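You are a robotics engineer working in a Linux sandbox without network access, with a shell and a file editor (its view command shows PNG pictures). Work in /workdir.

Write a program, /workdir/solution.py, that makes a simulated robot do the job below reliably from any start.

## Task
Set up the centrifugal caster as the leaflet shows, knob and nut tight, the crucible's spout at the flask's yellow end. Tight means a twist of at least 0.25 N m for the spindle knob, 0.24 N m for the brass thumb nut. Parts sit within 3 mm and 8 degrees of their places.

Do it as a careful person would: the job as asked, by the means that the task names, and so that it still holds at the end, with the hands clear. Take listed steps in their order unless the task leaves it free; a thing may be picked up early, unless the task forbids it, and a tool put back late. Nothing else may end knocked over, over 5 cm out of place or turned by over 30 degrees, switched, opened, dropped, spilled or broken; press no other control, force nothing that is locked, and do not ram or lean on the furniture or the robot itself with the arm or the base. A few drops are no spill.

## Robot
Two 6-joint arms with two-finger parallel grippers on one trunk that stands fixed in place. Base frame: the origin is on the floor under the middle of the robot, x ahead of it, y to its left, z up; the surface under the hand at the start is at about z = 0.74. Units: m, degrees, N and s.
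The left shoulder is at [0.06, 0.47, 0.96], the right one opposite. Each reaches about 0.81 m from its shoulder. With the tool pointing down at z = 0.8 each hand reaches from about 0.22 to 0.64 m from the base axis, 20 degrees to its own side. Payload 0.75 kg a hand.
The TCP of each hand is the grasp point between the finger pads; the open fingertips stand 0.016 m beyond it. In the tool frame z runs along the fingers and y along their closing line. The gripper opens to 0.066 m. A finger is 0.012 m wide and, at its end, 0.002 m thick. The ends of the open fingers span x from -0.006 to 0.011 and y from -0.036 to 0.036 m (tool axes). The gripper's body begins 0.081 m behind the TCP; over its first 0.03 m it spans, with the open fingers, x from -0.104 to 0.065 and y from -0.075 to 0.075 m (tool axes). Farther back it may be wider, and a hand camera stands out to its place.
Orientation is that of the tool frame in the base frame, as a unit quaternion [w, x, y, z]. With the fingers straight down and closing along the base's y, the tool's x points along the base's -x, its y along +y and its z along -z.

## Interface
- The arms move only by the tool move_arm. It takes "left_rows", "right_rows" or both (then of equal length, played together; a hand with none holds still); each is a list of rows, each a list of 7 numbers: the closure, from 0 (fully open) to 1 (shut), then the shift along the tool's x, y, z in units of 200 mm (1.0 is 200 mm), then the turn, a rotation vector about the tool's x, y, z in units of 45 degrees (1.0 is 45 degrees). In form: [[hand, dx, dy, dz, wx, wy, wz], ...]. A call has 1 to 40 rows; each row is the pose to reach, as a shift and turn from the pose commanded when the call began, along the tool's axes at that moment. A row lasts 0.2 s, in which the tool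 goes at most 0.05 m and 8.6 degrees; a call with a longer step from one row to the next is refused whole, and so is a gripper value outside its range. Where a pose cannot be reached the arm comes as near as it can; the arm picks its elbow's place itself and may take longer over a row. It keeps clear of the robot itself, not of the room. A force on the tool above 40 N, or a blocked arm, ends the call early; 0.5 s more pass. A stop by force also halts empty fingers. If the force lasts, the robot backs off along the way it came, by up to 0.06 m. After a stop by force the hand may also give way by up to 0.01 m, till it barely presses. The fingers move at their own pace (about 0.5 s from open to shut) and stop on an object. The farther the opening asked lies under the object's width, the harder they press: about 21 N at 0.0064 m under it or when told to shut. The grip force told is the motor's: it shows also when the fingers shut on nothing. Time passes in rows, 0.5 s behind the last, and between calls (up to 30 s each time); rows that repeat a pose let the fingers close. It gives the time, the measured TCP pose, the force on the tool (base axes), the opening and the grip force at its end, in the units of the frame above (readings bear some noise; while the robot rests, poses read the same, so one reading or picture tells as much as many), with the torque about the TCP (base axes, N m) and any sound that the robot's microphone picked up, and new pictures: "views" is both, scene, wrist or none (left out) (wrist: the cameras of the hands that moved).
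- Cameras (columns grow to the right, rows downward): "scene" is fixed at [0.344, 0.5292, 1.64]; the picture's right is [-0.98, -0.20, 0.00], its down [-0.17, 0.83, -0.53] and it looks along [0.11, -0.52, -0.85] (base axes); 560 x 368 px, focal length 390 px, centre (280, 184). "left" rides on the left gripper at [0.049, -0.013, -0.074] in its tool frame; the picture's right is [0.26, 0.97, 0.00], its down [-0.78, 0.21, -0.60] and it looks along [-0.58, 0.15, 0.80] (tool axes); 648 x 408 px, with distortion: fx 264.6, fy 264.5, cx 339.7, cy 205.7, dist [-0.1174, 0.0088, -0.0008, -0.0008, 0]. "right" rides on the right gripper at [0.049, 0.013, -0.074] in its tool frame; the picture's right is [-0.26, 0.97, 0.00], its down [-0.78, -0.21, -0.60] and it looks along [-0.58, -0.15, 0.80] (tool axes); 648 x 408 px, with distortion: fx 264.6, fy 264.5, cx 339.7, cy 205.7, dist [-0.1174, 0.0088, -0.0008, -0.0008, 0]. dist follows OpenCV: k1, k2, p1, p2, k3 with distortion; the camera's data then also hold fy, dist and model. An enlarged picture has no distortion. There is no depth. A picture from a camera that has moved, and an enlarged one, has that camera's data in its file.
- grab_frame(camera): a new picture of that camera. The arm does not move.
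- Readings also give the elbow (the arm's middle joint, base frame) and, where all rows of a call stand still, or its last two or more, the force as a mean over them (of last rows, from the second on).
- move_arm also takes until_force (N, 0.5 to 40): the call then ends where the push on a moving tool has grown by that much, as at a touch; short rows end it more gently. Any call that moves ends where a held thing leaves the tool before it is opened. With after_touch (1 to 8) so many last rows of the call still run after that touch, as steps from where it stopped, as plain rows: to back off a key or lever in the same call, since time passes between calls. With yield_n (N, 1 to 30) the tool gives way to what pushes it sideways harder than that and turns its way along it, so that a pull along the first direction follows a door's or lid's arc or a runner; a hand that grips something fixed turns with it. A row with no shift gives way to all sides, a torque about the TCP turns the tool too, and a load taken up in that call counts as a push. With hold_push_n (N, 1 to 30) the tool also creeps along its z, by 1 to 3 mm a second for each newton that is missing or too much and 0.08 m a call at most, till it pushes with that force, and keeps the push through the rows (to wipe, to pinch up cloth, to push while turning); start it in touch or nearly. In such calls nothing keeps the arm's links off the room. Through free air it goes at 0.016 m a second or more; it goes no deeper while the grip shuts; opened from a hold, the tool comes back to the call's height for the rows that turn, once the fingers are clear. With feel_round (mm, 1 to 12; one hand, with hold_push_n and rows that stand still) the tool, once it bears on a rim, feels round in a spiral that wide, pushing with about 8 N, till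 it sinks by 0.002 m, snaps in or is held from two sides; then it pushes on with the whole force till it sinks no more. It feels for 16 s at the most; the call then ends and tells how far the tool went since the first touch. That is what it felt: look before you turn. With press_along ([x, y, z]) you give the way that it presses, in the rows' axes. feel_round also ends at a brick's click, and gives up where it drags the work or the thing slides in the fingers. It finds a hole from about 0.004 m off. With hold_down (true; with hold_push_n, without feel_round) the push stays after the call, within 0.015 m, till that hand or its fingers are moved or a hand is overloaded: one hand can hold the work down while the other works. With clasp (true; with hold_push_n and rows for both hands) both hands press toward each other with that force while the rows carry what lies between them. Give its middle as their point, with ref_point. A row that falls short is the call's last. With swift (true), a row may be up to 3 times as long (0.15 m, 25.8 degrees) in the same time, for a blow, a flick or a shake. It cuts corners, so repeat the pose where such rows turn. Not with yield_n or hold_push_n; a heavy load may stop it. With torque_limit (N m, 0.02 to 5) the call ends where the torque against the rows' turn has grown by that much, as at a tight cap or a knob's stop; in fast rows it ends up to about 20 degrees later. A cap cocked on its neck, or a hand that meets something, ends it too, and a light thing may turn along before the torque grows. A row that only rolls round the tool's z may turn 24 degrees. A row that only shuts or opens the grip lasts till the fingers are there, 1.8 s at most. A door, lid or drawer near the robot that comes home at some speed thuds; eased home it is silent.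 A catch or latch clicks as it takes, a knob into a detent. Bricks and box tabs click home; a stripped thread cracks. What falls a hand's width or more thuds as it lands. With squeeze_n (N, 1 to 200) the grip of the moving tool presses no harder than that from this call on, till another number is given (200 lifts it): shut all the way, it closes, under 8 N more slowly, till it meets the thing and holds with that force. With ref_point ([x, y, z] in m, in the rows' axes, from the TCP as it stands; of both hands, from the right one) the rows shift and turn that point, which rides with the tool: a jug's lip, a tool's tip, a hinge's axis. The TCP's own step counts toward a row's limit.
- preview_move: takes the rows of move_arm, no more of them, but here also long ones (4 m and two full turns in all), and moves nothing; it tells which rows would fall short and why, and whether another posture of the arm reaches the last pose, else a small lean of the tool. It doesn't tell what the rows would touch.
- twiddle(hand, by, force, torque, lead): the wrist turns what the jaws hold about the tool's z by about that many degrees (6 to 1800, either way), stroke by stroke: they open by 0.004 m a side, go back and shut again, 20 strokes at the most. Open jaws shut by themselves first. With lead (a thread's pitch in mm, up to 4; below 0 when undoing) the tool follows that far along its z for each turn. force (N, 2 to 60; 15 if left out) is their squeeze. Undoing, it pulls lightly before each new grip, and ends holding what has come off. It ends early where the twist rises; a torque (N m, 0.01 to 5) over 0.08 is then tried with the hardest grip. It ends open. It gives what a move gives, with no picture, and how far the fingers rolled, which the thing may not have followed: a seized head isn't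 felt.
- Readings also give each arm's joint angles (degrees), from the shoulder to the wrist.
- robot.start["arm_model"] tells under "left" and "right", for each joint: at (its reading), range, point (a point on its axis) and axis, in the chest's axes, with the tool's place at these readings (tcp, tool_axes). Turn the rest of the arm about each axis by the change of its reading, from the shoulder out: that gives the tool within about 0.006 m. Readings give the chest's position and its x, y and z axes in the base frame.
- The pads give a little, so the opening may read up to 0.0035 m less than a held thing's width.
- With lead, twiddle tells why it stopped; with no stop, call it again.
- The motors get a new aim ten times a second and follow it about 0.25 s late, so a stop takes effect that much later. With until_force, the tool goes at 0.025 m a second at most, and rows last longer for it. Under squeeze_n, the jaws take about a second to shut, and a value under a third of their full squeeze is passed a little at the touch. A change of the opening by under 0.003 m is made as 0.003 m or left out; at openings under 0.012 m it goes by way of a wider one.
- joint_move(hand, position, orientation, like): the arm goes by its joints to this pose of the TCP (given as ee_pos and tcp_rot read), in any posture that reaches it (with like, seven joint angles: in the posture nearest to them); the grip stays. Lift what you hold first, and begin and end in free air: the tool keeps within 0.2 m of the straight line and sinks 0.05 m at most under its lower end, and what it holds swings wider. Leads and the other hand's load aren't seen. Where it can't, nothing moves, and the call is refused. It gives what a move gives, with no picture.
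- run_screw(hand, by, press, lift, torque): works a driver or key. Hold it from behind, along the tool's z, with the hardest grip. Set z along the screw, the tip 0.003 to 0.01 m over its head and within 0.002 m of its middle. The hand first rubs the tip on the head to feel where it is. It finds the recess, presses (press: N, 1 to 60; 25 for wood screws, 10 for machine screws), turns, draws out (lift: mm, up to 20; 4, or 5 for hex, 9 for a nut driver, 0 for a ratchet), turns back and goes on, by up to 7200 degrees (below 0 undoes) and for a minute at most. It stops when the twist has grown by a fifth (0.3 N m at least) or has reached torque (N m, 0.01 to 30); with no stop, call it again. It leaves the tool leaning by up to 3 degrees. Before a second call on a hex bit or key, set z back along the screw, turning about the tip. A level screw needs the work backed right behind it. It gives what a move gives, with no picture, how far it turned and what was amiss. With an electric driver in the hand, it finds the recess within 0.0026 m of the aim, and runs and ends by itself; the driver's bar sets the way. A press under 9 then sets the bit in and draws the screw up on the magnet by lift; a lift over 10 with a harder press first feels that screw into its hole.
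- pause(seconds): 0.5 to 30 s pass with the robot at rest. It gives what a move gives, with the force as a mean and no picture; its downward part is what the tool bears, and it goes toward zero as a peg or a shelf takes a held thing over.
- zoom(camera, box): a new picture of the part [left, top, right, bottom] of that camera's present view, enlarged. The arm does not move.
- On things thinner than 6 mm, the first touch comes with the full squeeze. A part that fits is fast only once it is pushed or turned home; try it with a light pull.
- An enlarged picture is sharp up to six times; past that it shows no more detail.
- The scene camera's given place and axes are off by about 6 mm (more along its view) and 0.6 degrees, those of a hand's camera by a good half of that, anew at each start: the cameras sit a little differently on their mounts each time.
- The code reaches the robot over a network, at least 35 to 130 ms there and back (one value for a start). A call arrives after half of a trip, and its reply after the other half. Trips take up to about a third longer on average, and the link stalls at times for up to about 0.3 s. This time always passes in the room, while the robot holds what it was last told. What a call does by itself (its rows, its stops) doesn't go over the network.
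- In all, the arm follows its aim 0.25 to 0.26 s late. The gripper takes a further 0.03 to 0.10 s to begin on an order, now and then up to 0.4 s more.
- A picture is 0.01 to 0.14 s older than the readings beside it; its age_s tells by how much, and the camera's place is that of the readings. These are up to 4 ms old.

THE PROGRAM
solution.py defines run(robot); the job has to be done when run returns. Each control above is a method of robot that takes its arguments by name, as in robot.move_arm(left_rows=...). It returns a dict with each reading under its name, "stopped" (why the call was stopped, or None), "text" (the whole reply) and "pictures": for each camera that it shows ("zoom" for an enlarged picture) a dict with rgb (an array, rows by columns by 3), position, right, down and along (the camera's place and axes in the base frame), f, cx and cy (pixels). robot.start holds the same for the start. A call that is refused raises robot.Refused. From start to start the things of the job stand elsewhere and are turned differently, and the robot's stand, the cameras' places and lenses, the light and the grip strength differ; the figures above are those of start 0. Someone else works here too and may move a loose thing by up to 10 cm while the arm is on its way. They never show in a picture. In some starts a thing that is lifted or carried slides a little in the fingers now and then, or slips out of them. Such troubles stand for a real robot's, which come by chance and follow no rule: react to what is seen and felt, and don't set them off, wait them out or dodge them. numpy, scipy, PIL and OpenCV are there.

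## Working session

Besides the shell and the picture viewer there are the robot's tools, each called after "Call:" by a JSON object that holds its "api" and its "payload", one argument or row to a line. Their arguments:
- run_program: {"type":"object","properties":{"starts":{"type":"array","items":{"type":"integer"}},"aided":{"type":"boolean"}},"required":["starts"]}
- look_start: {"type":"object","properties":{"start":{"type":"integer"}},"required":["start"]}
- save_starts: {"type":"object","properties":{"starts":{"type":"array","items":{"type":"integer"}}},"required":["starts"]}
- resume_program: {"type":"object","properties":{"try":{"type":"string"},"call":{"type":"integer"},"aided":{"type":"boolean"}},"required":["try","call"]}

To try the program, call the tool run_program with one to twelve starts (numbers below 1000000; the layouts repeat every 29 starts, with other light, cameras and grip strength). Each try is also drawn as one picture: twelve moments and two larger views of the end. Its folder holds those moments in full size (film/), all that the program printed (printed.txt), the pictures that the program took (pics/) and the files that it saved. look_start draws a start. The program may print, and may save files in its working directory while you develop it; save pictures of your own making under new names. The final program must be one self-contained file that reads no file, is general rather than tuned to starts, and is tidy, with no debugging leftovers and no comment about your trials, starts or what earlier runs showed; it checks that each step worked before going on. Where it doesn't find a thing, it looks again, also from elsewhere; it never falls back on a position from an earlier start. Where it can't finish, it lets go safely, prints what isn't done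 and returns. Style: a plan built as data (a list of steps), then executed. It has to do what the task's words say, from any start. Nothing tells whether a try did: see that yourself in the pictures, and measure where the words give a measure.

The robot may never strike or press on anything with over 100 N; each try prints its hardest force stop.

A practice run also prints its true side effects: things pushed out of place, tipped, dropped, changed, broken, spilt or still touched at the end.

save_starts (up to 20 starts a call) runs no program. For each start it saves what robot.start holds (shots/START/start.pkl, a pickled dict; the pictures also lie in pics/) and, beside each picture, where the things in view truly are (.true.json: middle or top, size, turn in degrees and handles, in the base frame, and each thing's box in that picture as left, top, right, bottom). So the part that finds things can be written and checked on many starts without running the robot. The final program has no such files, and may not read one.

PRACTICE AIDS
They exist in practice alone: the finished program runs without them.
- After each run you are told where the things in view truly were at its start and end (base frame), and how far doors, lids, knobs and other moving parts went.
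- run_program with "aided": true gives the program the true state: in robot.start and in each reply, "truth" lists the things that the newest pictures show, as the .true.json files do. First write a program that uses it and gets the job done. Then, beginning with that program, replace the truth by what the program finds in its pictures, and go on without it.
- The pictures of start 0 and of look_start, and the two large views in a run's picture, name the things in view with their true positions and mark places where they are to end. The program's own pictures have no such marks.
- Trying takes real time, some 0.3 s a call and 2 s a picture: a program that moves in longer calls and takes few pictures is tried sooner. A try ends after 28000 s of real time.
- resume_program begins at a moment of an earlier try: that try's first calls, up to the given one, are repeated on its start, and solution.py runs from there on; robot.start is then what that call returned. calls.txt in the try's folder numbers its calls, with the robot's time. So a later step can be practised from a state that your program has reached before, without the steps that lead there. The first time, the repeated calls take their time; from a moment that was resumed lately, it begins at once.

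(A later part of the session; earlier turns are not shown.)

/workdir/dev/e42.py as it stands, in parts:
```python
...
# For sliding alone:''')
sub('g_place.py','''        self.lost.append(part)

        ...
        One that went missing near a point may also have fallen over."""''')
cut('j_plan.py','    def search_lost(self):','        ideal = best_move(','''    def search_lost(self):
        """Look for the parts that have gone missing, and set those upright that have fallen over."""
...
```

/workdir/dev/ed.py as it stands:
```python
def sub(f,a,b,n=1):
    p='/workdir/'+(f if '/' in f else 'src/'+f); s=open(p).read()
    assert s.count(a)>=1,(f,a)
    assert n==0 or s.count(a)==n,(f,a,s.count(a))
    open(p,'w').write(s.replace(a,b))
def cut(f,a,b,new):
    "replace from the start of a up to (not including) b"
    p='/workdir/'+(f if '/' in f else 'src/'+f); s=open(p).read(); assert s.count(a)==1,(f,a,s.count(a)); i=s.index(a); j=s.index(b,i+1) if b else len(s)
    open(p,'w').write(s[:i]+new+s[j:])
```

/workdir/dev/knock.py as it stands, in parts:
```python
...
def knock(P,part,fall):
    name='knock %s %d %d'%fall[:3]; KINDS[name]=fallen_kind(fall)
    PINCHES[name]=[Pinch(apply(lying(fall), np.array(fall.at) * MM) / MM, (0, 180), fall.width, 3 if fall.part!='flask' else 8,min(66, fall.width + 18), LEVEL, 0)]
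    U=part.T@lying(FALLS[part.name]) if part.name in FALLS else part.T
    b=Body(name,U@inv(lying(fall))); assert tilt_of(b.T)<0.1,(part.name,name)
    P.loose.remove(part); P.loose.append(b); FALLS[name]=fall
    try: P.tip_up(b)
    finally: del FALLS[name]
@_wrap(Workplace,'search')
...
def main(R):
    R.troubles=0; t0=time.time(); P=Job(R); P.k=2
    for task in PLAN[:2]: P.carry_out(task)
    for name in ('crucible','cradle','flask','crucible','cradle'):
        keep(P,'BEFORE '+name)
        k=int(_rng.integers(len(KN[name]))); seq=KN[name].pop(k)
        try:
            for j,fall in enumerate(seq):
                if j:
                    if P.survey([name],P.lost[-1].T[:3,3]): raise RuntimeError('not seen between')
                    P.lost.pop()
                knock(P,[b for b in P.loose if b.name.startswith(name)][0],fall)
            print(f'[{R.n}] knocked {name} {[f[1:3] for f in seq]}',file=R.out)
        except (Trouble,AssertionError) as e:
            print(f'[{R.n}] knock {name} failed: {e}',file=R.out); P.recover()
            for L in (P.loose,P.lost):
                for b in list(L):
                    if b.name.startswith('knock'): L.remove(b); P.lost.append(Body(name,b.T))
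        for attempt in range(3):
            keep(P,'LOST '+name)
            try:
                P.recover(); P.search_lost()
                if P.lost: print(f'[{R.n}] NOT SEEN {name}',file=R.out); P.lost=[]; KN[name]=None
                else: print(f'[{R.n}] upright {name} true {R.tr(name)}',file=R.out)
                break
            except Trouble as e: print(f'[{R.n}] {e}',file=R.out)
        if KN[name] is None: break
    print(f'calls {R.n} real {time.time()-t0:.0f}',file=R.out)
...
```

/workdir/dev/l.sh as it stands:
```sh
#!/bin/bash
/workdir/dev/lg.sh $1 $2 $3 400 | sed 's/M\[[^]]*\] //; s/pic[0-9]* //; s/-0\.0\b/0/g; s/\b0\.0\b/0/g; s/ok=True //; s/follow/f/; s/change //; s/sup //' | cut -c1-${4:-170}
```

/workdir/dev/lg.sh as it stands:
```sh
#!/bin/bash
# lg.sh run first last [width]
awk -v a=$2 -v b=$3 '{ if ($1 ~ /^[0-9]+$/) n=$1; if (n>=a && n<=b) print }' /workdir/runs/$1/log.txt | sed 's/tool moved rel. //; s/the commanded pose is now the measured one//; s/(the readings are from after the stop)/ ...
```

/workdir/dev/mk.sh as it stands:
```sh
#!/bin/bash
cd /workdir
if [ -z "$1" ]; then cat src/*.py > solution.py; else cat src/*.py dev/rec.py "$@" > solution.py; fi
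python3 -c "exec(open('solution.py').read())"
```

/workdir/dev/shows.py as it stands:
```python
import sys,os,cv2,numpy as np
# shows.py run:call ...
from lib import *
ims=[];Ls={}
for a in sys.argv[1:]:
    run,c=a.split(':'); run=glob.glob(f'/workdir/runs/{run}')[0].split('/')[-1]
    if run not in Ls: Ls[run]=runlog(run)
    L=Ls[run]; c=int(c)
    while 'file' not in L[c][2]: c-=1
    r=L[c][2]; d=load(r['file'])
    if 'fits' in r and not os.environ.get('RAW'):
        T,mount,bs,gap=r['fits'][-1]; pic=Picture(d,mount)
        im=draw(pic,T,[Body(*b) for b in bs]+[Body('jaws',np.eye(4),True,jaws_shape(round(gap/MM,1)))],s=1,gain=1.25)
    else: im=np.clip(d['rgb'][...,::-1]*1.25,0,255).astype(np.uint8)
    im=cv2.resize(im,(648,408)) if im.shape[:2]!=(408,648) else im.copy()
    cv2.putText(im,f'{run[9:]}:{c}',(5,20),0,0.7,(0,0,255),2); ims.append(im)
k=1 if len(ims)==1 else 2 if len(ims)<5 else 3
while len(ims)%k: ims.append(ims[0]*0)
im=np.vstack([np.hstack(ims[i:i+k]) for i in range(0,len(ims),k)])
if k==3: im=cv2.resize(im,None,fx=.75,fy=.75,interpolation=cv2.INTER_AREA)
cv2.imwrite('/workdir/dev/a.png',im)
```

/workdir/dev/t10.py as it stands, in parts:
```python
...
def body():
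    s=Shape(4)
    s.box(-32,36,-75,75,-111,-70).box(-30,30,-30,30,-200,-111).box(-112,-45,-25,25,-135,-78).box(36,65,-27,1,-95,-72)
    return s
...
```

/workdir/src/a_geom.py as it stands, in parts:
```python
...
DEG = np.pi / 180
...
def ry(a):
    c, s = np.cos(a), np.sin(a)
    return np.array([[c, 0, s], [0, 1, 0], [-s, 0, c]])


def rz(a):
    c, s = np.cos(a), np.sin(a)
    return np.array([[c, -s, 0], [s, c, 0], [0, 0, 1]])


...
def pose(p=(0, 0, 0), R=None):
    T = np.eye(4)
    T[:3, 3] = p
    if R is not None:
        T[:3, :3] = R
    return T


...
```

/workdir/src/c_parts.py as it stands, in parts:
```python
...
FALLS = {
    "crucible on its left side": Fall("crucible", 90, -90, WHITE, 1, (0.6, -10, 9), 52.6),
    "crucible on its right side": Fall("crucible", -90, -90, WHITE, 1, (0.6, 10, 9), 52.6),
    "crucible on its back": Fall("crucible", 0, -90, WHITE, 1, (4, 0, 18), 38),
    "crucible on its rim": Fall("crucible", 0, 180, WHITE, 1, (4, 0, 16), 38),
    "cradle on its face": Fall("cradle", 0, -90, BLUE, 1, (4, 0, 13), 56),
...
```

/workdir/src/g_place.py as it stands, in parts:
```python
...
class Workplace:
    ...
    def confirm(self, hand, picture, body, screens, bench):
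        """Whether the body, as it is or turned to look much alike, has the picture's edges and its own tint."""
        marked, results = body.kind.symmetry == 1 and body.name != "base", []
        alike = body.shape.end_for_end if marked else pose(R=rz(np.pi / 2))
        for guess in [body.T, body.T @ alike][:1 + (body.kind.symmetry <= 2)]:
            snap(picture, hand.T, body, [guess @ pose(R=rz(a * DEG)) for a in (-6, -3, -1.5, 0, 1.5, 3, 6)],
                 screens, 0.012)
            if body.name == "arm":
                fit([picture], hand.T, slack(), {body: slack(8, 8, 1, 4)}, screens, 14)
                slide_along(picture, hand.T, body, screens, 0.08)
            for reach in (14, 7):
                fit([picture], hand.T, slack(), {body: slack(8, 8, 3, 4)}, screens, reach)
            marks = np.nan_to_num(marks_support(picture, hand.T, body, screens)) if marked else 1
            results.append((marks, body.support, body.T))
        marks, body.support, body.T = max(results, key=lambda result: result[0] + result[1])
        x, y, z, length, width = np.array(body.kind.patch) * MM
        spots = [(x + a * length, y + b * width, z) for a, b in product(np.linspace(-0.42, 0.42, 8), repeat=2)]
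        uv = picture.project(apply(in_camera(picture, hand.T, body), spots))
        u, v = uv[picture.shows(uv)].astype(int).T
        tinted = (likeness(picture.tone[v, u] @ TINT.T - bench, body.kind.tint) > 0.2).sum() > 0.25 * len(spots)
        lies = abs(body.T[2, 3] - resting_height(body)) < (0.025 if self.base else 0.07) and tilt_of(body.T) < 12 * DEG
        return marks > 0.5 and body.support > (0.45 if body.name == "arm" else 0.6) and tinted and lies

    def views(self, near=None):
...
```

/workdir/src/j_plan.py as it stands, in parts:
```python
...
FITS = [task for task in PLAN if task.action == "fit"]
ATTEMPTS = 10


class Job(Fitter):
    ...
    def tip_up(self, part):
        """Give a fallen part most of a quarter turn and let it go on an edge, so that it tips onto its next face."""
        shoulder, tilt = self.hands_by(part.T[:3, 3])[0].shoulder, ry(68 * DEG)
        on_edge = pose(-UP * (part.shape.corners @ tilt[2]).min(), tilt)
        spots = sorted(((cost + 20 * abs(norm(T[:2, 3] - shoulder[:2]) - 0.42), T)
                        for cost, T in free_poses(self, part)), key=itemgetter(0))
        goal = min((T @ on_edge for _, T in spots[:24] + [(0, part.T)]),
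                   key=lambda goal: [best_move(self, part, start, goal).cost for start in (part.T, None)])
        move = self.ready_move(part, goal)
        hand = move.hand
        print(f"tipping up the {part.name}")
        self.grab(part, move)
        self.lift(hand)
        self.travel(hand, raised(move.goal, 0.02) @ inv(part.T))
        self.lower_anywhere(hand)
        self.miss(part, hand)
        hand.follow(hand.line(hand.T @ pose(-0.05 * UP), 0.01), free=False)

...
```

Call:
{"api": "run_program", "payload": {
  "starts": [0,1,3,5],
  "aided": true
}}

```text
start 0: the program ran to its end; ended at 516 s after 320 calls; force stops 0; side effects: none; picture: runs/043_start0/film.png
truly, at the start (base frame, m): caster arm middle [0.359, 0.116, 0.773], turned -87.0 degrees; spindle collar middle [0.604, 0.298, 0.745], turned -92.0 degrees; large counterweight middle [0.46, 0.178, 0.746], turned 74.0 degrees; large counterweight middle [0.675, 0.251, 0.746], turned 68.0 degrees; small counterweight middle [0.518, 0.269, 0.746], turned 152.0 degrees; crucible carriage middle [0.369, -0.235, 0.748], turned 160.0 degrees; crucible middle [0.459, -0.217, 0.758], turned 124.0 degrees; flask cradle middle [0.518, -0.313, 0.752], turned 103.0 degrees; plaster flask middle [0.684, -0.201, 0.771], turned -126.0 degrees; spindle knob middle [0.515, 0.348, 0.75], turned 70.0 degrees; brass thumb nut middle [0.446, 0.288, 0.747], turned -137.0 degrees
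truly, at the end (base frame, m): caster arm middle [0.359, 0.116, 0.773], turned -87.0 degrees; spindle collar middle [0.604, 0.298, 0.745], turned -92.0 degrees; large counterweight middle [0.46, 0.178, 0.746], turned 74.0 degrees; large counterweight middle [0.675, 0.251, 0.746], turned 68.0 degrees; small counterweight middle [0.518, 0.269, 0.746], turned 152.0 degrees; crucible carriage middle [0.369, -0.235, 0.748], turned 160.0 degrees; crucible middle [0.402, -0.161, 0.758], turned -126.0 degrees; flask cradle middle [0.473, -0.276, 0.752], turned -179.0 degrees; plaster flask middle [0.684, -0.201, 0.771], turned -126.0 degrees; spindle knob middle [0.515, 0.348, 0.75], turned 70.0 degrees; brass thumb nut middle [0.446, 0.288, 0.747], turned -137.0 degrees; pink wax ring middle [0.4, -0.415, 0.765], turned 0.0 degrees; pink wax ring middle [0.45, -0.415, 0.765], turned 0.0 degrees; green wax ring middle [0.4, -0.465, 0.764], turned 0.0 degrees; pink wax ring middle [0.5, -0.415, 0.765], turned 0.0 degrees; blue wax ring middle [0.45, -0.465, 0.764], turned 0.0 degrees
[93] knocked crucible [(180, 0), (180, 90)]
[103] tip crucible on its rim
[106] the crucible on its rim is not where it was
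[116] tip crucible on its rim
[148] tip crucible on its back
[177] upright crucible true [[0.416, -0.155, 0.758] y-30.0 t0 z[0.74, 0.776]]
[197] knocked cradle [(0, 0)]
[202] tip cradle on its face
[226] upright cradle true [[0.474, -0.245, 0.752] y92.0 t0 z[0.74, 0.765]]
[226] knock flask failed: no grasp takes the knock flask 180 0 to its place
[232] upright flask true [[0.684, -0.201, 0.771] y-126.0 t90 z[0.745, 0.797]]
[250] knocked crucible [(90, 0)]
[259] tip crucible on its right side
[295] upright crucible true [[0.402, -0.161, 0.758] y-126.0 t0 z[0.74, 0.776]]
[314] knocked cradle [(90, 0)]
[320] upright cradle true [[0.473, -0.276, 0.752] y-179.0 t0 z[0.74, 0.765]]
calls 320 real 719

start 1: the program ran to its end; ended at 478 s after 288 calls; force stops 0; side effects: none; picture: runs/043_start1/film.png
truly, at the start (base frame, m): caster arm middle [0.347, -0.23, 0.773], turned -88.0 degrees; spindle collar middle [0.478, 0.042, 0.745], turned -64.0 degrees; large counterweight middle [0.596, 0.197, 0.746], turned -74.0 degrees; large counterweight middle [0.563, 0.047, 0.746], turned 76.0 degrees; small counterweight middle [0.373, 0.05, 0.746], turned -116.0 degrees; crucible carriage middle [0.463, -0.256, 0.748], turned 98.0 degrees; crucible middle [0.493, -0.365, 0.758], turned -105.0 degrees; flask cradle middle [0.645, -0.111, 0.752], turned -30.0 degrees; plaster flask middle [0.612, -0.334, 0.771], turned -83.0 degrees; spindle knob middle [0.356, 0.171, 0.75], turned 116.0 degrees; brass thumb nut middle [0.276, 0.089, 0.747], turned -81.0 degrees; pink wax ring middle [0.45, -0.565, 0.765], turned 0.0 degrees; green wax ring middle [0.5, -0.565, 0.764], turned 0.0 degrees; pink wax ring middle [0.4, -0.565, 0.765], turned 0.0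 degrees; green wax ring middle [0.55, -0.565, 0.764], turned 0.0 degrees; pink wax ring middle [0.35, -0.565, 0.765], turned 0.0 degrees
truly, at the end (base frame, m): caster arm middle [0.347, -0.23, 0.773], turned -88.0 degrees; spindle collar middle [0.478, 0.042, 0.745], turned -64.0 degrees; large counterweight middle [0.596, 0.197, 0.746], turned -74.0 degrees; large counterweight middle [0.563, 0.047, 0.746], turned 76.0 degrees; small counterweight middle [0.373, 0.05, 0.746], turned -116.0 degrees; crucible carriage middle [0.463, -0.256, 0.748], turned 98.0 degrees; crucible middle [0.484, -0.322, 0.758], turned 60.0 degrees; flask cradle middle [0.402, -0.208, 0.752], turned -1.0 degrees; plaster flask middle [0.459, -0.43, 0.765], turned -90.0 degrees; spindle knob middle [0.356, 0.171, 0.75], turned 116.0 degrees; brass thumb nut middle [0.276, 0.089, 0.747], turned -81.0 degrees; knurled nut middle [0.525, 0.565, 0.748], turned -90.0 degrees; pink wax ring middle [0.35, -0.565, 0.765], turned 0.0 degrees; flask rest middle [0.612, -0.334, 0.746], turned -84.0 degrees; pink wax ring middle [0.4, -0.565, 0.765], turned 0.0 degrees
[91] knocked crucible [(-90, 0)]
[98] tip crucible on its left side
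[102] the crucible on its left side is not where it was
[109] tip crucible on its left side
[136] upright crucible true [[0.472, -0.329, 0.758] y161.0 t0 z[0.74, 0.776]]
[136] knock cradle failed: no grasp takes the knock cradle 0 0 to its place
[143] upright cradle true [[0.645, -0.111, 0.752] y-30.0 t0 z[0.74, 0.765]]
[161] knocked flask [(0, 0)]
[168] tip flask on its plain end
[191] upright flask true [[0.459, -0.43, 0.765] y-90.0 t90 z[0.731, 0.799]]
[209] knocked crucible [(180, 0)]
[234] tip crucible on its back
[261] upright crucible true [[0.484, -0.322, 0.758] y60.0 t0 z[0.74, 0.776]]
[281] knocked cradle [(90, 0)]
[288] upright cradle true [[0.402, -0.208, 0.752] y-1.0 t0 z[0.74, 0.765]]
calls 288 real 641

start 3: the program ran to its end; ended at 471 s after 293 calls; force stops 0; side effects: none; picture: runs/043_start3/film.png
truly, at the start (base frame, m): caster arm middle [0.34, -0.01, 0.773], turned -89.0 degrees; spindle collar middle [0.346, 0.231, 0.745], turned 115.0 degrees; large counterweight middle [0.654, 0.14, 0.746], turned -96.0 degrees; large counterweight middle [0.474, 0.161, 0.746], turned 143.0 degrees; small counterweight middle [0.576, 0.281, 0.746], turned 9.0 degrees; crucible carriage middle [0.573, -0.195, 0.748], turned 32.0 degrees; crucible middle [0.365, -0.325, 0.758], turned 0.0 degrees; flask cradle middle [0.512, -0.379, 0.752], turned 63.0 degrees; plaster flask middle [0.471, -0.182, 0.771], turned -100.0 degrees; spindle knob middle [0.395, 0.299, 0.75], turned -69.0 degrees; brass thumb nut middle [0.322, 0.324, 0.747], turned 12.0 degrees; flask rest middle [0.471, -0.181, 0.746], turned -100.0 degrees; pink wax ring middle [0.4, -0.465, 0.765], turned 0.0 degrees
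truly, at the end (base frame, m): caster arm middle [0.34, -0.01, 0.773], turned -89.0 degrees; spindle collar middle [0.346, 0.231, 0.745], turned 115.0 degrees; large counterweight middle [0.654, 0.14, 0.746], turned -96.0 degrees; large counterweight middle [0.474, 0.161, 0.746], turned 143.0 degrees; small counterweight middle [0.576, 0.281, 0.746], turned 9.0 degrees; crucible carriage middle [0.573, -0.195, 0.748], turned 32.0 degrees; crucible middle [0.486, -0.279, 0.758], turned 89.0 degrees; flask cradle middle [0.382, -0.314, 0.752], turned 61.0 degrees; plaster flask middle [0.401, -0.243, 0.765], turned 67.0 degrees; spindle knob middle [0.395, 0.299, 0.75], turned -69.0 degrees; brass thumb nut middle [0.322, 0.324, 0.747], turned 12.0 degrees; pink wax ring middle [0.4, -0.465, 0.765], turned 0.0 degrees; pink wax ring middle [0.45, -0.465, 0.765], turned 0.0 degrees; flask rest middle [0.471, -0.181, 0.746], turned -100.0 degrees; green wax ring middle [0.4, -0.515, 0.764], turned 0.0 degrees; blue wax ring middle [0.45, -0.515, 0.764], turned 0.0 degrees
[67] knocked crucible [(90, 0)]
[75] tip crucible on its right side
[102] upright crucible true [[0.466, -0.295, 0.758] y-100.0 t0 z[0.74, 0.776]]
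[124] knock cradle failed: ('cradle', 'knock cradle 180 90')
[124] upright cradle true [[0.385, -0.313, 0.752] y1.0 t0 z[0.74, 0.765]]
[140] knocked flask [(180, 0)]
[144] upright flask true [[0.401, -0.243, 0.765] y67.0 t90 z[0.734, 0.796]]
[197] knocked crucible [(180, 0), (180, 90)]
[208] tip crucible on its rim
[236] tip crucible on its back
[265] upright crucible true [[0.486, -0.279, 0.758] y89.0 t0 z[0.74, 0.776]]
[284] knocked cradle [(90, 0)]
[293] upright cradle true [[0.382, -0.314, 0.752] y61.0 t0 z[0.74, 0.765]]
calls 293 real 622

start 5: the program ran to its end; ended at 407 s after 239 calls; force stops 0; side effects: none; picture: runs/043_start5/film.png
truly, at the start (base frame, m): caster arm middle [0.251, 0.035, 0.773], turned -90.0 degrees; spindle collar middle [0.306, 0.031, 0.745], turned 171.0 degrees; large counterweight middle [0.575, 0.109, 0.746], turned -151.0 degrees; large counterweight middle [0.368, 0.175, 0.746], turned -145.0 degrees; small counterweight middle [0.335, 0.255, 0.746], turned 27.0 degrees; crucible carriage middle [0.312, -0.291, 0.748], turned 105.0 degrees; crucible middle [0.343, -0.185, 0.758], turned -149.0 degrees; flask cradle middle [0.579, -0.086, 0.752], turned -56.0 degrees; plaster flask middle [0.48, -0.307, 0.771], turned -52.0 degrees; spindle knob middle [0.466, 0.292, 0.75], turned -169.0 degrees; brass thumb nut middle [0.253, 0.283, 0.747], turned 53.0 degrees; flask rest middle [0.479, -0.307, 0.746], turned -52.0 degrees; pink wax ring middle [0.35, -0.465, 0.765], turned 0.0 degrees; pink wax ring middle [0.3, -0.465, 0.765], turned 0.0 degrees; pink wax ring middle [0.4, -0.465, 0.765], turned 0.0 degrees; green wax ring middle [0.45, -0.465, 0.764], turned 0.0 degrees
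truly, at the end (base frame, m): caster arm middle [0.251, 0.035, 0.773], turned -90.0 degrees; spindle collar middle [0.306, 0.031, 0.745], turned 171.0 degrees; large counterweight middle [0.575, 0.109, 0.746], turned -151.0 degrees; large counterweight middle [0.368, 0.175, 0.746], turned -145.0 degrees; small counterweight middle [0.335, 0.255, 0.746], turned 27.0 degrees; crucible carriage middle [0.312, -0.291, 0.748], turned 105.0 degrees; crucible middle [0.409, -0.201, 0.758], turned 2.0 degrees; flask cradle middle [0.579, -0.086, 0.752], turned -56.0 degrees; plaster flask middle [0.431, -0.337, 0.768], turned 83.0 degrees; spindle knob middle [0.466, 0.292, 0.75], turned -169.0 degrees; brass thumb nut middle [0.253, 0.283, 0.747], turned 53.0 degrees; flask rest middle [0.48, -0.307, 0.746], turned -53.0 degrees; leaflet middle [0.762, -0.023, 0.873], turned -88.0 degrees; green wax ring middle [0.45, -0.465, 0.764], turned 0.0 degrees; green wax ring middle [0.5, -0.465, 0.764], turned 0.0 degrees; pink wax ring middle [0.4, -0.465, 0.765], turned 0.0 degrees
[64] knocked crucible [(-90, 0)]
[71] tip crucible on its left side
[97] upright crucible true [[0.383, -0.168, 0.758] y100.0 t0 z[0.74, 0.776]]
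[97] knock cradle failed: no grasp takes the knock cradle 0 0 to its place
[103] upright cradle true [[0.579, -0.086, 0.752] y-56.0 t0 z[0.74, 0.765]]
[119] knocked flask [(180, 0)]
[124] tip flask on its yellow end
[147] upright flask true [[0.431, -0.337, 0.768] y83.0 t96 z[0.731, 0.805]]
[178] knock crucible failed: the knock crucible 180 90 is not where it was
[186] tip crucible on its back
[189] the crucible on its back is not where it was
[205] tip crucible on its back
[233] upright crucible true [[0.409, -0.201, 0.758] y2.0 t0 z[0.74, 0.776]]
[233] knock cradle failed: no grasp takes the knock cradle 0 0 to its place
[239] upright cradle true [[0.579, -0.086, 0.752] y-56.0 t0 z[0.74, 0.765]]
calls 239 real 557
```

```bash
cd /workdir; for s in 0 1 3 5; do awk '/BEFORE/{p=1} p' runs/043_start$s/log.txt | grep -E "FOUND|ok=False|STOPPED|SOUND|held (cruc|crad|flask)" | sed 's/ at (.*) yaw/ yaw/; s/true \[\[[^]]*\]//; s/pic[0-9]* //; s/ at (.*) tilt/ tilt/; s/tool moved.*//' | cut -c1-135; echo; done
```

```text
  73 FOUND crucible on its back sup 0.89/266 yaw 150 tilt 0  y150.0 t90 z[0.74, 0.806]]
  103 FOUND crucible on its rim sup 0.90/172 yaw -85 tilt 1  y95.0 t180 z[0.74, 0.776]]
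  106 r crucible on its rim ok=False sup 0.22/180 
  116 FOUND crucible on its rim sup 0.79/176 yaw -95 tilt 2  y85.0 t180 z[0.74, 0.776]]
  127 r held crucible on its rim sup 0.97/179 change (-0.1 -0.3 0.3)(-0.1 0.2 0.1) tilt 0.1 true 
  145 FOUND crucible on its back sup 0.74/182 yaw -30 tilt 0  y-24.0 t90 z[0.74, 0.806]]
  159 r held crucible on its back sup 0.70/255 change (-0.7 -0.2 -0.0)(0.1 -0.2 0.5) tilt 0.0 true 
  171 FOUND crucible sup 0.82/253 yaw -30 tilt 1  y-30.0 t0 z[0.74, 0.776]]
  201 FOUND cradle on its face sup 0.99/268 yaw -90 tilt 0  y-90.0 t90 z[0.74, 0.78]]
  212 r held cradle on its face sup 0.86/337 change (-0.0 -0.2 0.2)(0.0 0.0 -0.1) tilt 0.5 true 
  224 FOUND cradle sup 0.92/347 yaw 92 tilt 0  y92.0 t0 z[0.74, 0.765]]
  225 FOUND cradle on its side sup 0.75/183 yaw -176 tilt 6  y92.0 t0 z[0.74, 0.765]]
  226 FOUND cradle on its ridges sup 0.77/221 yaw 94 tilt 5  y92.0 t0 z[0.74, 0.765]]
  232 FOUND flask sup 0.75/410 yaw -36 tilt 1  y-126.0 t90 z[0.745, 0.797]]
  257 FOUND crucible on its right side sup 0.87/259 yaw 149 tilt 0  y59.0 t90 z[0.74, 0.778]]
  271 r held crucible on its right side sup 0.72/248 change (-0.7 -0.5 0.2)(0.5 -2.6 -0.2) tilt 2.2 true 
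  292 FOUND crucible sup 0.80/249 yaw -126 tilt 1  y-126.0 t0 z[0.74, 0.776]]
  319 FOUND cradle sup 0.92/327 yaw 1 tilt 0  y-179.0 t0 z[0.74, 0.765]]
  320 FOUND cradle on its ridges sup 0.65/187 yaw 1 tilt 1  y-179.0 t0 z[0.74, 0.765]]

  96 FOUND crucible on its left side sup 0.88/260 yaw -123 tilt 1  y-34.0 t90 z[0.74, 0.778]]
  102 r crucible on its left side ok=False sup 0.19/237 
  107 FOUND crucible on its left side sup 0.85/247 yaw -132 tilt 1  y-42.0 t90 z[0.74, 0.778]]
  119 r held crucible on its left side sup 0.69/244 change (0.0 -0.1 -0.1)(0.1 0.1 -0.1) tilt 0.6 true 
  132 FOUND crucible sup 0.82/243 yaw 161 tilt 0  y161.0 t0 z[0.74, 0.776]]
  140 FOUND cradle sup 0.93/380 yaw 149 tilt 0  y-30.0 t0 z[0.74, 0.765]]
  167 FOUND flask on its yellow end sup 0.85/392 yaw 7 tilt 1  y-89.0 t0 z[0.74, 0.8]]
  168 FOUND flask on its plain end sup 0.91/392 yaw -2 tilt 0  y-89.0 t0 z[0.74, 0.8]]
  178 r held flask on its plain end sup 0.78/380 change (0.2 -0.1 0.1)(-0.1 0.2 0.0) tilt 1.0 true 
  191 FOUND flask sup 0.80/410 yaw 179 tilt 6  y-90.0 t90 z[0.731, 0.799]]
  233 FOUND crucible on its back sup 0.80/268 yaw 153 tilt 0  y-27.0 t90 z[0.74, 0.806]]
  245 r held crucible on its back sup 0.74/255 change (-0.0 -0.2 -0.2)(0.2 -0.2 0.1) tilt 0.4 true 
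  258 FOUND crucible sup 0.71/249 yaw 60 tilt 2  y60.0 t0 z[0.74, 0.776]]
  286 FOUND cradle sup 0.99/327 yaw -1 tilt 0  y-1.0 t0 z[0.74, 0.765]]

  73 FOUND crucible on its right side sup 0.89/262 yaw 149 tilt 0  y59.0 t90 z[0.74, 0.778]]
  85 r held crucible on its right side sup 0.76/245 change (0.3 -0.3 0.0)(0.2 0.1 0.1) tilt 1.0 true 
  98 FOUND crucible sup 0.74/248 yaw -100 tilt 1  y-100.0 t0 z[0.74, 0.776]]
  123 FOUND cradle sup 0.96/339 yaw 1 tilt 0  y1.0 t0 z[0.74, 0.765]]
  124 FOUND cradle on its ridges sup 0.68/240 yaw 1 tilt 7  y1.0 t0 z[0.74, 0.765]]
  144 FOUND flask sup 0.76/410 yaw 157 tilt 4  y67.0 t90 z[0.734, 0.796]]
  177 FOUND crucible on its back sup 0.89/187 yaw -120 tilt 0  y-30.0 t90 z[0.74, 0.806]]
  208 FOUND crucible on its rim sup 0.81/177 yaw -96 tilt 2  y84.0 t180 z[0.74, 0.776]]
  219 r held crucible on its rim sup 0.91/179 change (0.4 -0.1 -0.4)(-0.1 0.6 0.1) tilt 0.9 true 
  235 FOUND crucible on its back sup 0.77/179 yaw 86 tilt 1  y87.0 t90 z[0.74, 0.806]]
  247 r held crucible on its back sup 0.83/255 change (-0.6 -0.3 -0.1)(0.5 -0.3 0.1) tilt 0.3 true 
  258 FOUND crucible sup 0.79/249 yaw 89 tilt 2  y89.0 t0 z[0.74, 0.776]]
  291 FOUND cradle sup 0.92/268 yaw 61 tilt 1  y61.0 t0 z[0.74, 0.765]]
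  292 FOUND cradle on its side sup 0.69/187 yaw -28 tilt 4  y61.0 t0 z[0.74, 0.765]]
  293 FOUND cradle on its ridges sup 0.74/205 yaw 61 tilt 5  y61.0 t0 z[0.74, 0.765]]

  68 FOUND crucible on its left side sup 0.91/217 yaw 179 tilt 1  y-91.0 t90 z[0.74, 0.778]]
  82 r held crucible on its left side sup 0.73/249 change (-0.7 -0.1 -0.0)(0.0 -2.7 0.4) tilt 2.3 true 
  96 FOUND crucible sup 0.83/248 yaw 100 tilt 1  y100.0 t0 z[0.74, 0.776]]
  101 FOUND cradle sup 0.96/309 yaw 124 tilt 0  y-56.0 t0 z[0.74, 0.765]]
  103 FOUND cradle on its ridges sup 0.65/206 yaw 124 tilt 0  y-56.0 t0 z[0.74, 0.765]]
  123 FOUND flask on its yellow end sup 0.87/404 yaw 4 tilt 1  y92.0 t180 z[0.74, 0.8]]
  124 FOUND flask on its plain end sup 0.76/410 yaw -1 tilt 1  y92.0 t180 z[0.74, 0.8]]
  134 r held flask on its yellow end sup 0.82/379 change (0.1 0.0 0.1)(-0.3 0.0 0.1) tilt 0.4 true 
  147 FOUND flask sup 0.80/410 yaw 6 tilt 8  y83.0 t96 z[0.731, 0.805]]
  172 FOUND crucible on its back sup 0.62/180 yaw 91 tilt 3  y-179.0 t90 z[0.74, 0.806]]
  178 r knock crucible 180 90 ok=False sup 0.54/181 
  184 FOUND crucible on its back sup 0.64/180 yaw 91 tilt 1  y-179.0 t90 z[0.74, 0.806]]
  189 r crucible on its back ok=False sup 0.40/273 
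  203 FOUND crucible on its back sup 0.81/267 yaw -179 tilt 0  y-179.0 t90 z[0.74, 0.806]]
  217 r held crucible on its back sup 0.83/255 change (-0.4 -0.3 -0.5)(0.2 -0.3 0.1) tilt 0.2 true 
  229 FOUND crucible sup 0.86/255 yaw 2 tilt 0  y2.0 t0 z[0.74, 0.776]]
  237 FOUND cradle sup 0.94/344 yaw 124 tilt 0  y-56.0 t0 z[0.74, 0.765]]
  238 FOUND cradle on its side sup 0.67/171 yaw -148 tilt 4  y-56.0 t0 z[0.74, 0.765]]
  239 FOUND cradle on its ridges sup 0.64/186 yaw 124 tilt 0  y-56.0 t0 z[0.74, 0.765]]
```

```bash
cd /workdir/dev; cat > e43.py <<'E'
from ed import *
sub('g_place.py','''        alike = body.shape.end_for_end if marked else pose(R=rz(np.pi / 2))
        for guess in [body.T, body.T @ alike][:1 + (body.kind.symmetry <= 2)]:
''','''        guesses = [body.T, body.T @ body.shape.end_for_end] if marked else [body.T]
        if body.kind.symmetry <= 2 and (body.name in FALLS or not marked):
            guesses += [T @ pose(R=rz(np.pi / 2)) for T in guesses]
        for guess in guesses:
''')
sub('g_place.py','''        return marks > 0.5 and body.support > (0.45 if body.name == "arm" else 0.6) and tinted and lies
''','''        enough = 0.45 if body.name == "arm" else 0.7 if body.name in FALLS else 0.6
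        return marks > 0.5 and body.support > enough and tinted and lies
''')
sub('j_plan.py','ry(68 * DEG)','ry(TIPPING)')
sub('j_plan.py','ATTEMPTS = 10\n','ATTEMPTS = 10\nTIPPING = 68 * DEG\n')
sub('dev/knock.py','''    try: P.tip_up(b)
    finally: del FALLS[name]''','''    global TIPPING
    TIPPING=82*DEG if fall.pitch==0 else 68*DEG
    try: P.tip_up(b)
    finally: del FALLS[name]; TIPPING=68*DEG''')
sub('dev/knock.py',"('crucible','cradle','flask','crucible','cradle')","('cradle','cradle','cradle')")
E
python3 e43.py; cd ..; dev/mk.sh dev/full.py dev/knock.py; grep -E "^  (103|116) FOUND" runs/043_start0/log.txt | cut -c1-170;  grep -E "^  (96|107) FOUND" runs/043_start1/log.txt | cut -c1-170
```

```text
  103 FOUND crucible on its rim sup 0.90/172 at (447.4 -240.7 741.1) yaw -85 tilt 1 true [[0.456, -0.234, 0.758] y95.0 t180 z[0.74, 0.776]]
  116 FOUND crucible on its rim sup 0.79/176 at (531.2 -238.2 737.8) yaw -95 tilt 2 true [[0.542, -0.227, 0.758] y85.0 t180 z[0.74, 0.776]]
  96 FOUND crucible on its left side sup 0.88/260 at (497.9 -387.7 738.0) yaw -123 tilt 1 true [[0.512, -0.384, 0.759] y-34.0 t90 z[0.74, 0.778]]
  107 FOUND crucible on its left side sup 0.85/247 at (424.7 -386.4 738.2) yaw -132 tilt 1 true [[0.44, -0.384, 0.759] y-42.0 t90 z[0.74, 0.778]]
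```

Call:
{"api": "run_program", "payload": {
  "starts": [29,32,7],
  "aided": true
}}

```text
start 29: the program ran to its end; ended at 114 s after 79 calls; force stops 0; side effects: caster cradle is still touched; picture: runs/044_start29/film.png
truly, at the start (base frame, m): caster arm middle [0.359, 0.116, 0.773], turned -87.0 degrees; spindle collar middle [0.604, 0.298, 0.745], turned -92.0 degrees; large counterweight middle [0.46, 0.178, 0.746], turned 74.0 degrees; large counterweight middle [0.675, 0.251, 0.746], turned 68.0 degrees; small counterweight middle [0.518, 0.269, 0.746], turned 152.0 degrees; crucible carriage middle [0.369, -0.235, 0.748], turned 160.0 degrees; crucible middle [0.459, -0.217, 0.758], turned 124.0 degrees; flask cradle middle [0.518, -0.313, 0.752], turned 103.0 degrees; plaster flask middle [0.684, -0.201, 0.771], turned -126.0 degrees; spindle knob middle [0.515, 0.348, 0.75], turned 70.0 degrees; brass thumb nut middle [0.446, 0.288, 0.747], turned -137.0 degrees; pink wax ring middle [0.4, -0.415, 0.765], turned 0.0 degrees; pink wax ring middle [0.45, -0.415, 0.765], turned 0.0 degrees; pink wax ring middle [0.5, -0.415, 0.765], turned 0.0 degrees; green wax ring middle [0.4, -0.465, 0.764], turned 0.0 degrees; blue wax ring middle [0.45, -0.465, 0.764], turned 0.0 degrees
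truly, at the end (base frame, m): caster arm middle [0.359, 0.116, 0.773], turned -87.0 degrees; spindle collar middle [0.604, 0.298, 0.745], turned -92.0 degrees; large counterweight middle [0.46, 0.178, 0.746], turned 74.0 degrees; large counterweight middle [0.675, 0.251, 0.746], turned 68.0 degrees; small counterweight middle [0.518, 0.269, 0.746], turned 152.0 degrees; crucible carriage middle [0.369, -0.235, 0.748], turned 160.0 degrees; crucible middle [0.459, -0.217, 0.758], turned 124.0 degrees; flask cradle middle [0.576, -0.265, 0.752], turned -60.0 degrees; plaster flask middle [0.684, -0.201, 0.771], turned -126.0 degrees; spindle knob middle [0.515, 0.348, 0.75], turned 70.0 degrees; brass thumb nut middle [0.446, 0.288, 0.747], turned -137.0 degrees; flask rest middle [0.685, -0.2, 0.746], turned -126.0 degrees; green wax ring middle [0.6, -0.415, 0.764], turned 0.0 degrees; pink wax ring middle [0.45, -0.415, 0.765], turned 0.0 degrees; blue wax ring middle [0.6, -0.465, 0.764], turned 0.0 degrees; pattern block middle [0.5, -0.465, 0.747], turned -90.0 degrees
[74] knock cradle failed: the knock cradle 0 0 does not show in the fingers
<run_path>.Trouble: something lies where the knock cradle 0 0 was to be laid

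start 32: the program ran to its end; ended at 554 s after 312 calls; force stops 0; side effects: none; picture: runs/044_start32/film.png
truly, at the start (base frame, m): caster arm middle [0.34, -0.01, 0.773], turned -89.0 degrees; spindle collar middle [0.346, 0.231, 0.745], turned 115.0 degrees; large counterweight middle [0.654, 0.14, 0.746], turned -96.0 degrees; large counterweight middle [0.474, 0.161, 0.746], turned 143.0 degrees; small counterweight middle [0.576, 0.281, 0.746], turned 9.0 degrees; crucible carriage middle [0.573, -0.195, 0.748], turned 32.0 degrees; crucible middle [0.365, -0.325, 0.758], turned 0.0 degrees; flask cradle middle [0.512, -0.379, 0.752], turned 63.0 degrees; plaster flask middle [0.471, -0.182, 0.771], turned -100.0 degrees; spindle knob middle [0.395, 0.298, 0.75], turned -69.0 degrees; brass thumb nut middle [0.322, 0.324, 0.747], turned 12.0 degrees; flask rest middle [0.471, -0.181, 0.746], turned -100.0 degrees
truly, at the end (base frame, m): caster arm middle [0.34, -0.01, 0.773], turned -89.0 degrees; spindle collar middle [0.346, 0.231, 0.745], turned 115.0 degrees; large counterweight middle [0.654, 0.14, 0.746], turned -96.0 degrees; large counterweight middle [0.474, 0.161, 0.746], turned 143.0 degrees; small counterweight middle [0.576, 0.281, 0.746], turned 9.0 degrees; crucible middle [0.365, -0.325, 0.758], turned 0.0 degrees; flask cradle middle [0.564, -0.255, 0.76], turned 84.0 degrees; plaster flask middle [0.471, -0.182, 0.771], turned -100.0 degrees; spindle knob middle [0.395, 0.298, 0.75], turned -69.0 degrees; brass thumb nut middle [0.322, 0.324, 0.747], turned 12.0 degrees; pink wax ring middle [0.4, -0.465, 0.765], turned 0.0 degrees; green wax ring middle [0.4, -0.515, 0.764], turned 0.0 degrees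; pink wax ring middle [0.45, -0.465, 0.765], turned 0.0 degrees; pink wax ring middle [0.4, -0.565, 0.765], turned 0.0 degrees; blue wax ring middle [0.45, -0.515, 0.764], turned 0.0 degrees; pink wax ring middle [0.5, -0.465, 0.765], turned 0.0 degrees
[70] knocked cradle [(90, 0)]
[75] tip cradle on its side
[101] upright cradle true [[0.461, -0.265, 0.752] y-30.0 t0 z[0.74, 0.765]]
[143] knocked cradle [(0, 0), (180, 90)]
[147] tip cradle on its ridges
[171] tip cradle on its face
[195] upright cradle true [[0.468, -0.288, 0.752] y-2.0 t0 z[0.74, 0.765]]
[215] knocked cradle [(0, 0)]
[219] tip cradle on its face
[234] the right arm stopped: stopped in row 15 (right hand): the held thing left the tool; the commanded pose is now the measured one
[312] NOT SEEN cradle
calls 312 real 712

start 7: the program ran to its end; ended at 458 s after 264 calls; force stops 0; side effects: none; picture: runs/044_start7/film.png
truly, at the start (base frame, m): caster arm middle [0.305, 0.093, 0.773], turned -89.0 degrees; spindle collar middle [0.363, 0.173, 0.745], turned -86.0 degrees; large counterweight middle [0.561, 0.409, 0.746], turned 46.0 degrees; large counterweight middle [0.589, 0.289, 0.746], turned 45.0 degrees; small counterweight middle [0.394, 0.264, 0.746], turned -91.0 degrees; crucible carriage middle [0.332, -0.126, 0.748], turned 156.0 degrees; crucible middle [0.315, -0.283, 0.758], turned 144.0 degrees; flask cradle middle [0.392, -0.035, 0.752], turned -87.0 degrees; plaster flask middle [0.613, -0.131, 0.771], turned -61.0 degrees; spindle knob middle [0.472, 0.38, 0.75], turned 97.0 degrees; brass thumb nut middle [0.314, 0.369, 0.747], turned -114.0 degrees; flask rest middle [0.613, -0.13, 0.746], turned -61.0 degrees; pink wax ring middle [0.35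, -0.365, 0.765], turned 0.0 degrees; pink wax ring middle [0.4, -0.365, 0.765], turned 0.0 degrees; green wax ring middle [0.35, -0.415, 0.764], turned 0.0 degrees; blue wax ring middle [0.4, -0.415, 0.764], turned 0.0 degrees
truly, at the end (base frame, m): caster arm middle [0.305, 0.093, 0.773], turned -89.0 degrees; spindle collar middle [0.363, 0.173, 0.745], turned -86.0 degrees; large counterweight middle [0.561, 0.409, 0.746], turned 46.0 degrees; large counterweight middle [0.589, 0.289, 0.746], turned 45.0 degrees; small counterweight middle [0.394, 0.264, 0.746], turned -91.0 degrees; crucible carriage middle [0.332, -0.126, 0.748], turned 156.0 degrees; crucible middle [0.315, -0.283, 0.758], turned 144.0 degrees; flask cradle middle [0.42, -0.22, 0.752], turned 179.0 degrees; plaster flask middle [0.613, -0.131, 0.771], turned -61.0 degrees; spindle knob middle [0.472, 0.38, 0.75], turned 97.0 degrees; brass thumb nut middle [0.314, 0.369, 0.747], turned -114.0 degrees; pink wax ring middle [0.35, -0.365, 0.765], turned 0.0 degrees; pink wax ring middle [0.4, -0.365, 0.765], turned 0.0 degrees; green wax ring middle [0.35, -0.415, 0.764], turned 0.0 degrees; pink wax ring middle [0.45, -0.365, 0.765], turned 0.0 degrees; pink wax ring middle [0.35, -0.465, 0.765], turned 0.0 degrees
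[86] knocked cradle [(90, 0)]
[93] tip cradle on its side
[117] upright cradle true [[0.391, -0.2, 0.752] y-180.0 t0 z[0.74, 0.765]]
[162] knocked cradle [(0, 0), (180, 90)]
[166] tip cradle on its ridges
[190] tip cradle on its face
[212] upright cradle true [[0.416, -0.228, 0.752] y-176.0 t0 z[0.74, 0.765]]
[231] knocked cradle [(0, 0)]
[235] tip cradle on its face
[264] upright cradle true [[0.42, -0.22, 0.752] y179.0 t0 z[0.74, 0.765]]
calls 264 real 573
```

```bash
cd /workdir; dev/l.sh 044_start29 62 79 190; dev/l.sh 044_start32 229 246 150; cd dev; python3 shows.py 044_start29:70 044_start29:74 044_start29:78 044_start32:239 044_start32:240 044_start32:241
```

```text
  62 r grip 66 F(-1.2 0.1 0.8) gap 66.0/0
  63 r f 4 to (561.5 -276.9 795.5) miss (-0.8 0.1 -2.9)(0.1 0.2 0.1) F(3.7 1.4 -1.9) gap 66.0/0.1
  64 r knock cradle 0 0 0.87/337 (0 0.2 0.1)(-0.5 -0.4 -0.1)
tipping up the knock cradle 0 0
TAKE knock cradle 0 0 r cost 2.3 w56 lean 44 cant 0 slant 0 at (562.0 -276.2 740.0) to (360.0 -150.0 759.8)
  65 r f 10 to (559.8 -272.4 823.6) miss (0 0.6 1.2)(0.1 -0.1 -0.2) F(0.8 0.2 -0.9) gap 66.0/0.1
  66 r knock cradle 0 0 0.91/337 (-1.5 0.8 -1.6)(0.4 0.1 0)
  67 r f 4 to (560.5 -272.7 787.7) miss (-0.1 0 1.2)(0.2 0 -0.1) F(-6.2 -4.5 0.5) gap 66.0/0
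  68 r knock cradle 0 0 0.86/337 (0.6 -0.5 0.5)(0.2 0.1 0)
  69 r f 3 to (559.8 -271.9 767.6) miss (-0.5 0.7 -0.1)(0.1 0.2 0) F(4.9 4.2 -0.8) gap 66.0/0
  70 r knock cradle 0 0 0.75/337 (0.2 -0.3 -0.4)(0.1 0.2 -0.1)
  71 r f 2 to (559.3 -271.5 763.7) miss (-0.5 -0.3 -0.9)(0.1 0.2 -0.1) F(0.9 1.7 -0.9) gap 66.0/0
  72 r grip 0 F(2.2 0.4 0.4) gap 55.5/21.2
  73 r f 3 to (559.0 -271.7 784.7) miss (-1.0 -0.9 -3.1)(-0.2 0.1 0.1) F(-0.1 -0.8 -1.8) gap 55.2/20.6
  74 r held knock cradle 0 0 0.37/267 (0 0 0)(0 0 0) at (560.2 -276.6 759.0) tilt 0.3 true 
== RECOVER: call 74 t=105.9
  75 r f 7 to (558.1 -272.7 841.6) miss (0.3 -0.1 -2.2)(-0.3 -0.1 0.2) F(4.5 4.4 -1.6) gap 55.2/20.0
  76 r f 1 to (558.4 -272.8 839.4) miss (-0.2 -0.2 -0.1)(0 0 -0.1) F(5.8 5.2 -1.3) gap 55.2/20.8
  77 r f 4 to (557.8 -271.2 782.7) miss (0.5 -0.5 -0.2)(0 -0.1 0.1) F(2.6 1.9 -1.4) gap 55.2/20.4
  78 r held knock cradle 0 0 0.37/268 (0 0 0)(0 0 0) at (560.7 -275.4 759.8) tilt 0.1 true 
  79 r f 6 to (557.8 -271.2 760.7) miss (6.2 0.4 17.5)(-0.4 -1.6 0.1) F(1.0 2.7 11.9) gap 55.2/20.2
Traceback (most recent call last):
  File "solution.py", line 2400, in main
    knock(P,[b for b in P.loose if b.name.startswith(name)][0],fall)
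    ~~~~~^^^^^^^^^^^^^^^^^^^^^^^^^^^^^^^^^^^^^^^^^^^^^^^^^^^^^^^^^^^
  File "solution.py", line 2379, in knock
    try: P.tip_up(b)
         ~~~~~~~~^^^
  File "solution.py", line 2307, in <lambda>
    old=getattr(cls,name); setattr(cls,name,lambda *a,**k:g(old,*a,**k))
                                                          ~^^^^^^^^^^^^
  File "solution.py", line 2420, in _
    return old(P,part)
  File "solution.py", line 2078, in tip_up
    self.lift(hand)
    ~~~~~~~~~^^^^^^
  File "solution.py", line 1719, in lift
    self.check_held(hand)
    ~~~~~~~~~~~~~~~^^^^^^
  File "solution.py", line 1723, in check_held
    self.find_held(hand, hand.picture(near[norm(near) < 0.1], 8 * MM))
    ~~~~~~~~~~~~~~^^^^^^^^^^^^^^^^^^^^^^^^^^^^^^^^^^^^^^^^^^^^^^^^^^^^
  File "solution.py", line 2307, in <lambda>
    old=getattr(cls,name); setattr(cls,name,lambda *a,**k:g(old,*a,**k))
                                                          ~^^^^^^^^^^^^
  File "solution.py", line 2328, in _
    try: old(P,h,pic)
         ~~~^^^^^^^^^
  File "solution.py", line 1239, in find_held
    raise Trouble(f"the {part.name} does not show in the fingers")
<run_path>.Trouble: the knock cradle 0 0 does not show in the fingers

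During handling of the above exception, another exception occurred:

Traceback (most recent call last):
  File "solution.py", line 2335, in run
    try: main(R)
         ~~~~^^^
  File "solution.py", line 2403, in main
    print(f'[{R.n}] knock {name} failed: {e}',file=R.out); P.recover()
                                                           ~~~~~~~~~^^
  File "solution.py", line 2307, in <lambda>
    old=getattr(cls,name); setattr(cls,name,lambda *a,**k:g(old,*a,**k))
                                                          ~^^^^^^^^^^^^
  File "solution.py", line 2350, in _
    keep(P,'RECOVER'); return old(P)
                              ~~~^^^
  File "solution.py", line 2226, in recover
    self.put_aside(hand)
    ~~~~~~~~~~~~~~^^^^^^
  File "solution.py", line 1768, in put_aside
    self.lay_down(hand, move.goal)
    ~~~~~~~~~~~~~^^^^^^^^^^^^^^^^^
  File "solution.py", line 1736, in lay_down
    self.set_down(hand, goal)
    ~~~~~~~~~~~~~^^^^^^^^^^^^
  File "solution.py", line 1743, in set_down
    raise Trouble(f"something lies where the {part.name} was to be laid")
<run_path>.Trouble: something lies where the knock cradle 0 0 was to be laid
  229 r f 2 to (457.9 -301.3 775.6) miss (0.1 0.2 -0.6)(0.1 0.1 0.3) F(5.8 1.6 -1.3) gap 65.9/0
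  230 r grip 0 F(2.1 1.1 -0.1) gap 55.4/32.7
  231 r f 3 to (458.1 -301.2 796.9) miss (0.5 -0.1 -0.3)(0.1 -0.2 0) F(6.0 2.4 -2.4) gap 55.4/32.5
  232 r held cradle on its face 0.86/337 (-0.2 -0.2 0.2)(0.1 -0.4 -0.1) at (455.8 -301.3 761.4) tilt 0.3 true 
  233 r f 3 to (458.6 -301.6 847.6) miss (-0.6 0 -0.9)(0.1 0.1 -0.1) F(3.9 0.4 -1.1) gap 55.4/33.2
   STOPPED move_arm stopped in row 15 (right hand): the held thing left the tool; 
  234 r f 47 to (471.5 -299.9 787.6) miss (91.7 20.1 29.9)(43.8 -28.4 108.4) F(-5.2 -1.9 -0.8) gap 0/25.5
== LOST cradle: call 234 t=414.9
== RECOVER: call 234 t=414.9
  235 r grip 12 F(-5.4 -2.3 -1.1) gap 11.9/0.1
  236 JUMP
  237 r grip 66 F(-3.8 -2.8 -1.0) gap 65.9/0
  238 r f 25 to (520.0 -300.0 1020.0) miss (2.1 0.2 1.3)(0.1 -0.1 0.1) F(7.0 3.1 2.2) gap 65.9/0
  240 r base 0.74/500 (0.7 0.1 0.4)(0.1 -0.2 0)
  244 r f 9 to (420.0 -230.0 1020.0) miss (-1.6 0.2 1.0)(0.1 -0.3 -0.2) F(-0.8 -0.9 -1.4) gap 65.9/0.1
  246 r base 0.83/411 (0.6 0.5 -0.6)(0 0.1 -0.1)Traceback (most recent call last):
  File "/workdir/dev/shows.py", line 13, in <module>
    im=draw(pic,T,[Body(*b) for b in bs]+[Body('jaws',np.eye(4),True,jaws_shape(round(gap/MM,1)))],s=1,gain=1.25)
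                   ~~~~^^^^
  File "/workdir/src/d_fit.py", line 8, in __init__
    self.shape = shape or self.kind.shape
                          ^^^^^^^^^^^^^^^
AttributeError: 'NoneType' object has no attribute 'shape'
```

View /workdir/dev/a.png

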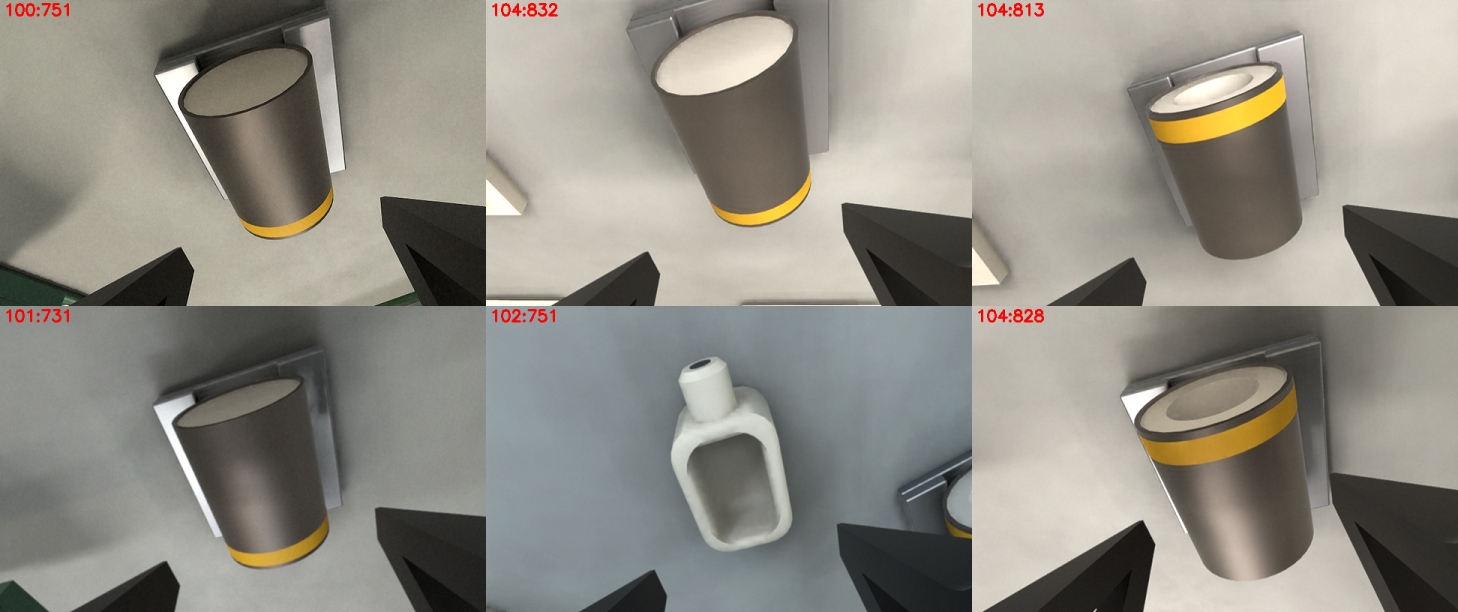

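```bash
cd /workdir/dev; RAW=1 python3 shows.py 044_start29:70 044_start29:74 044_start29:78 044_start32:239 044_start32:241 044_start32:242 && echo ok
```

```text
ok
```

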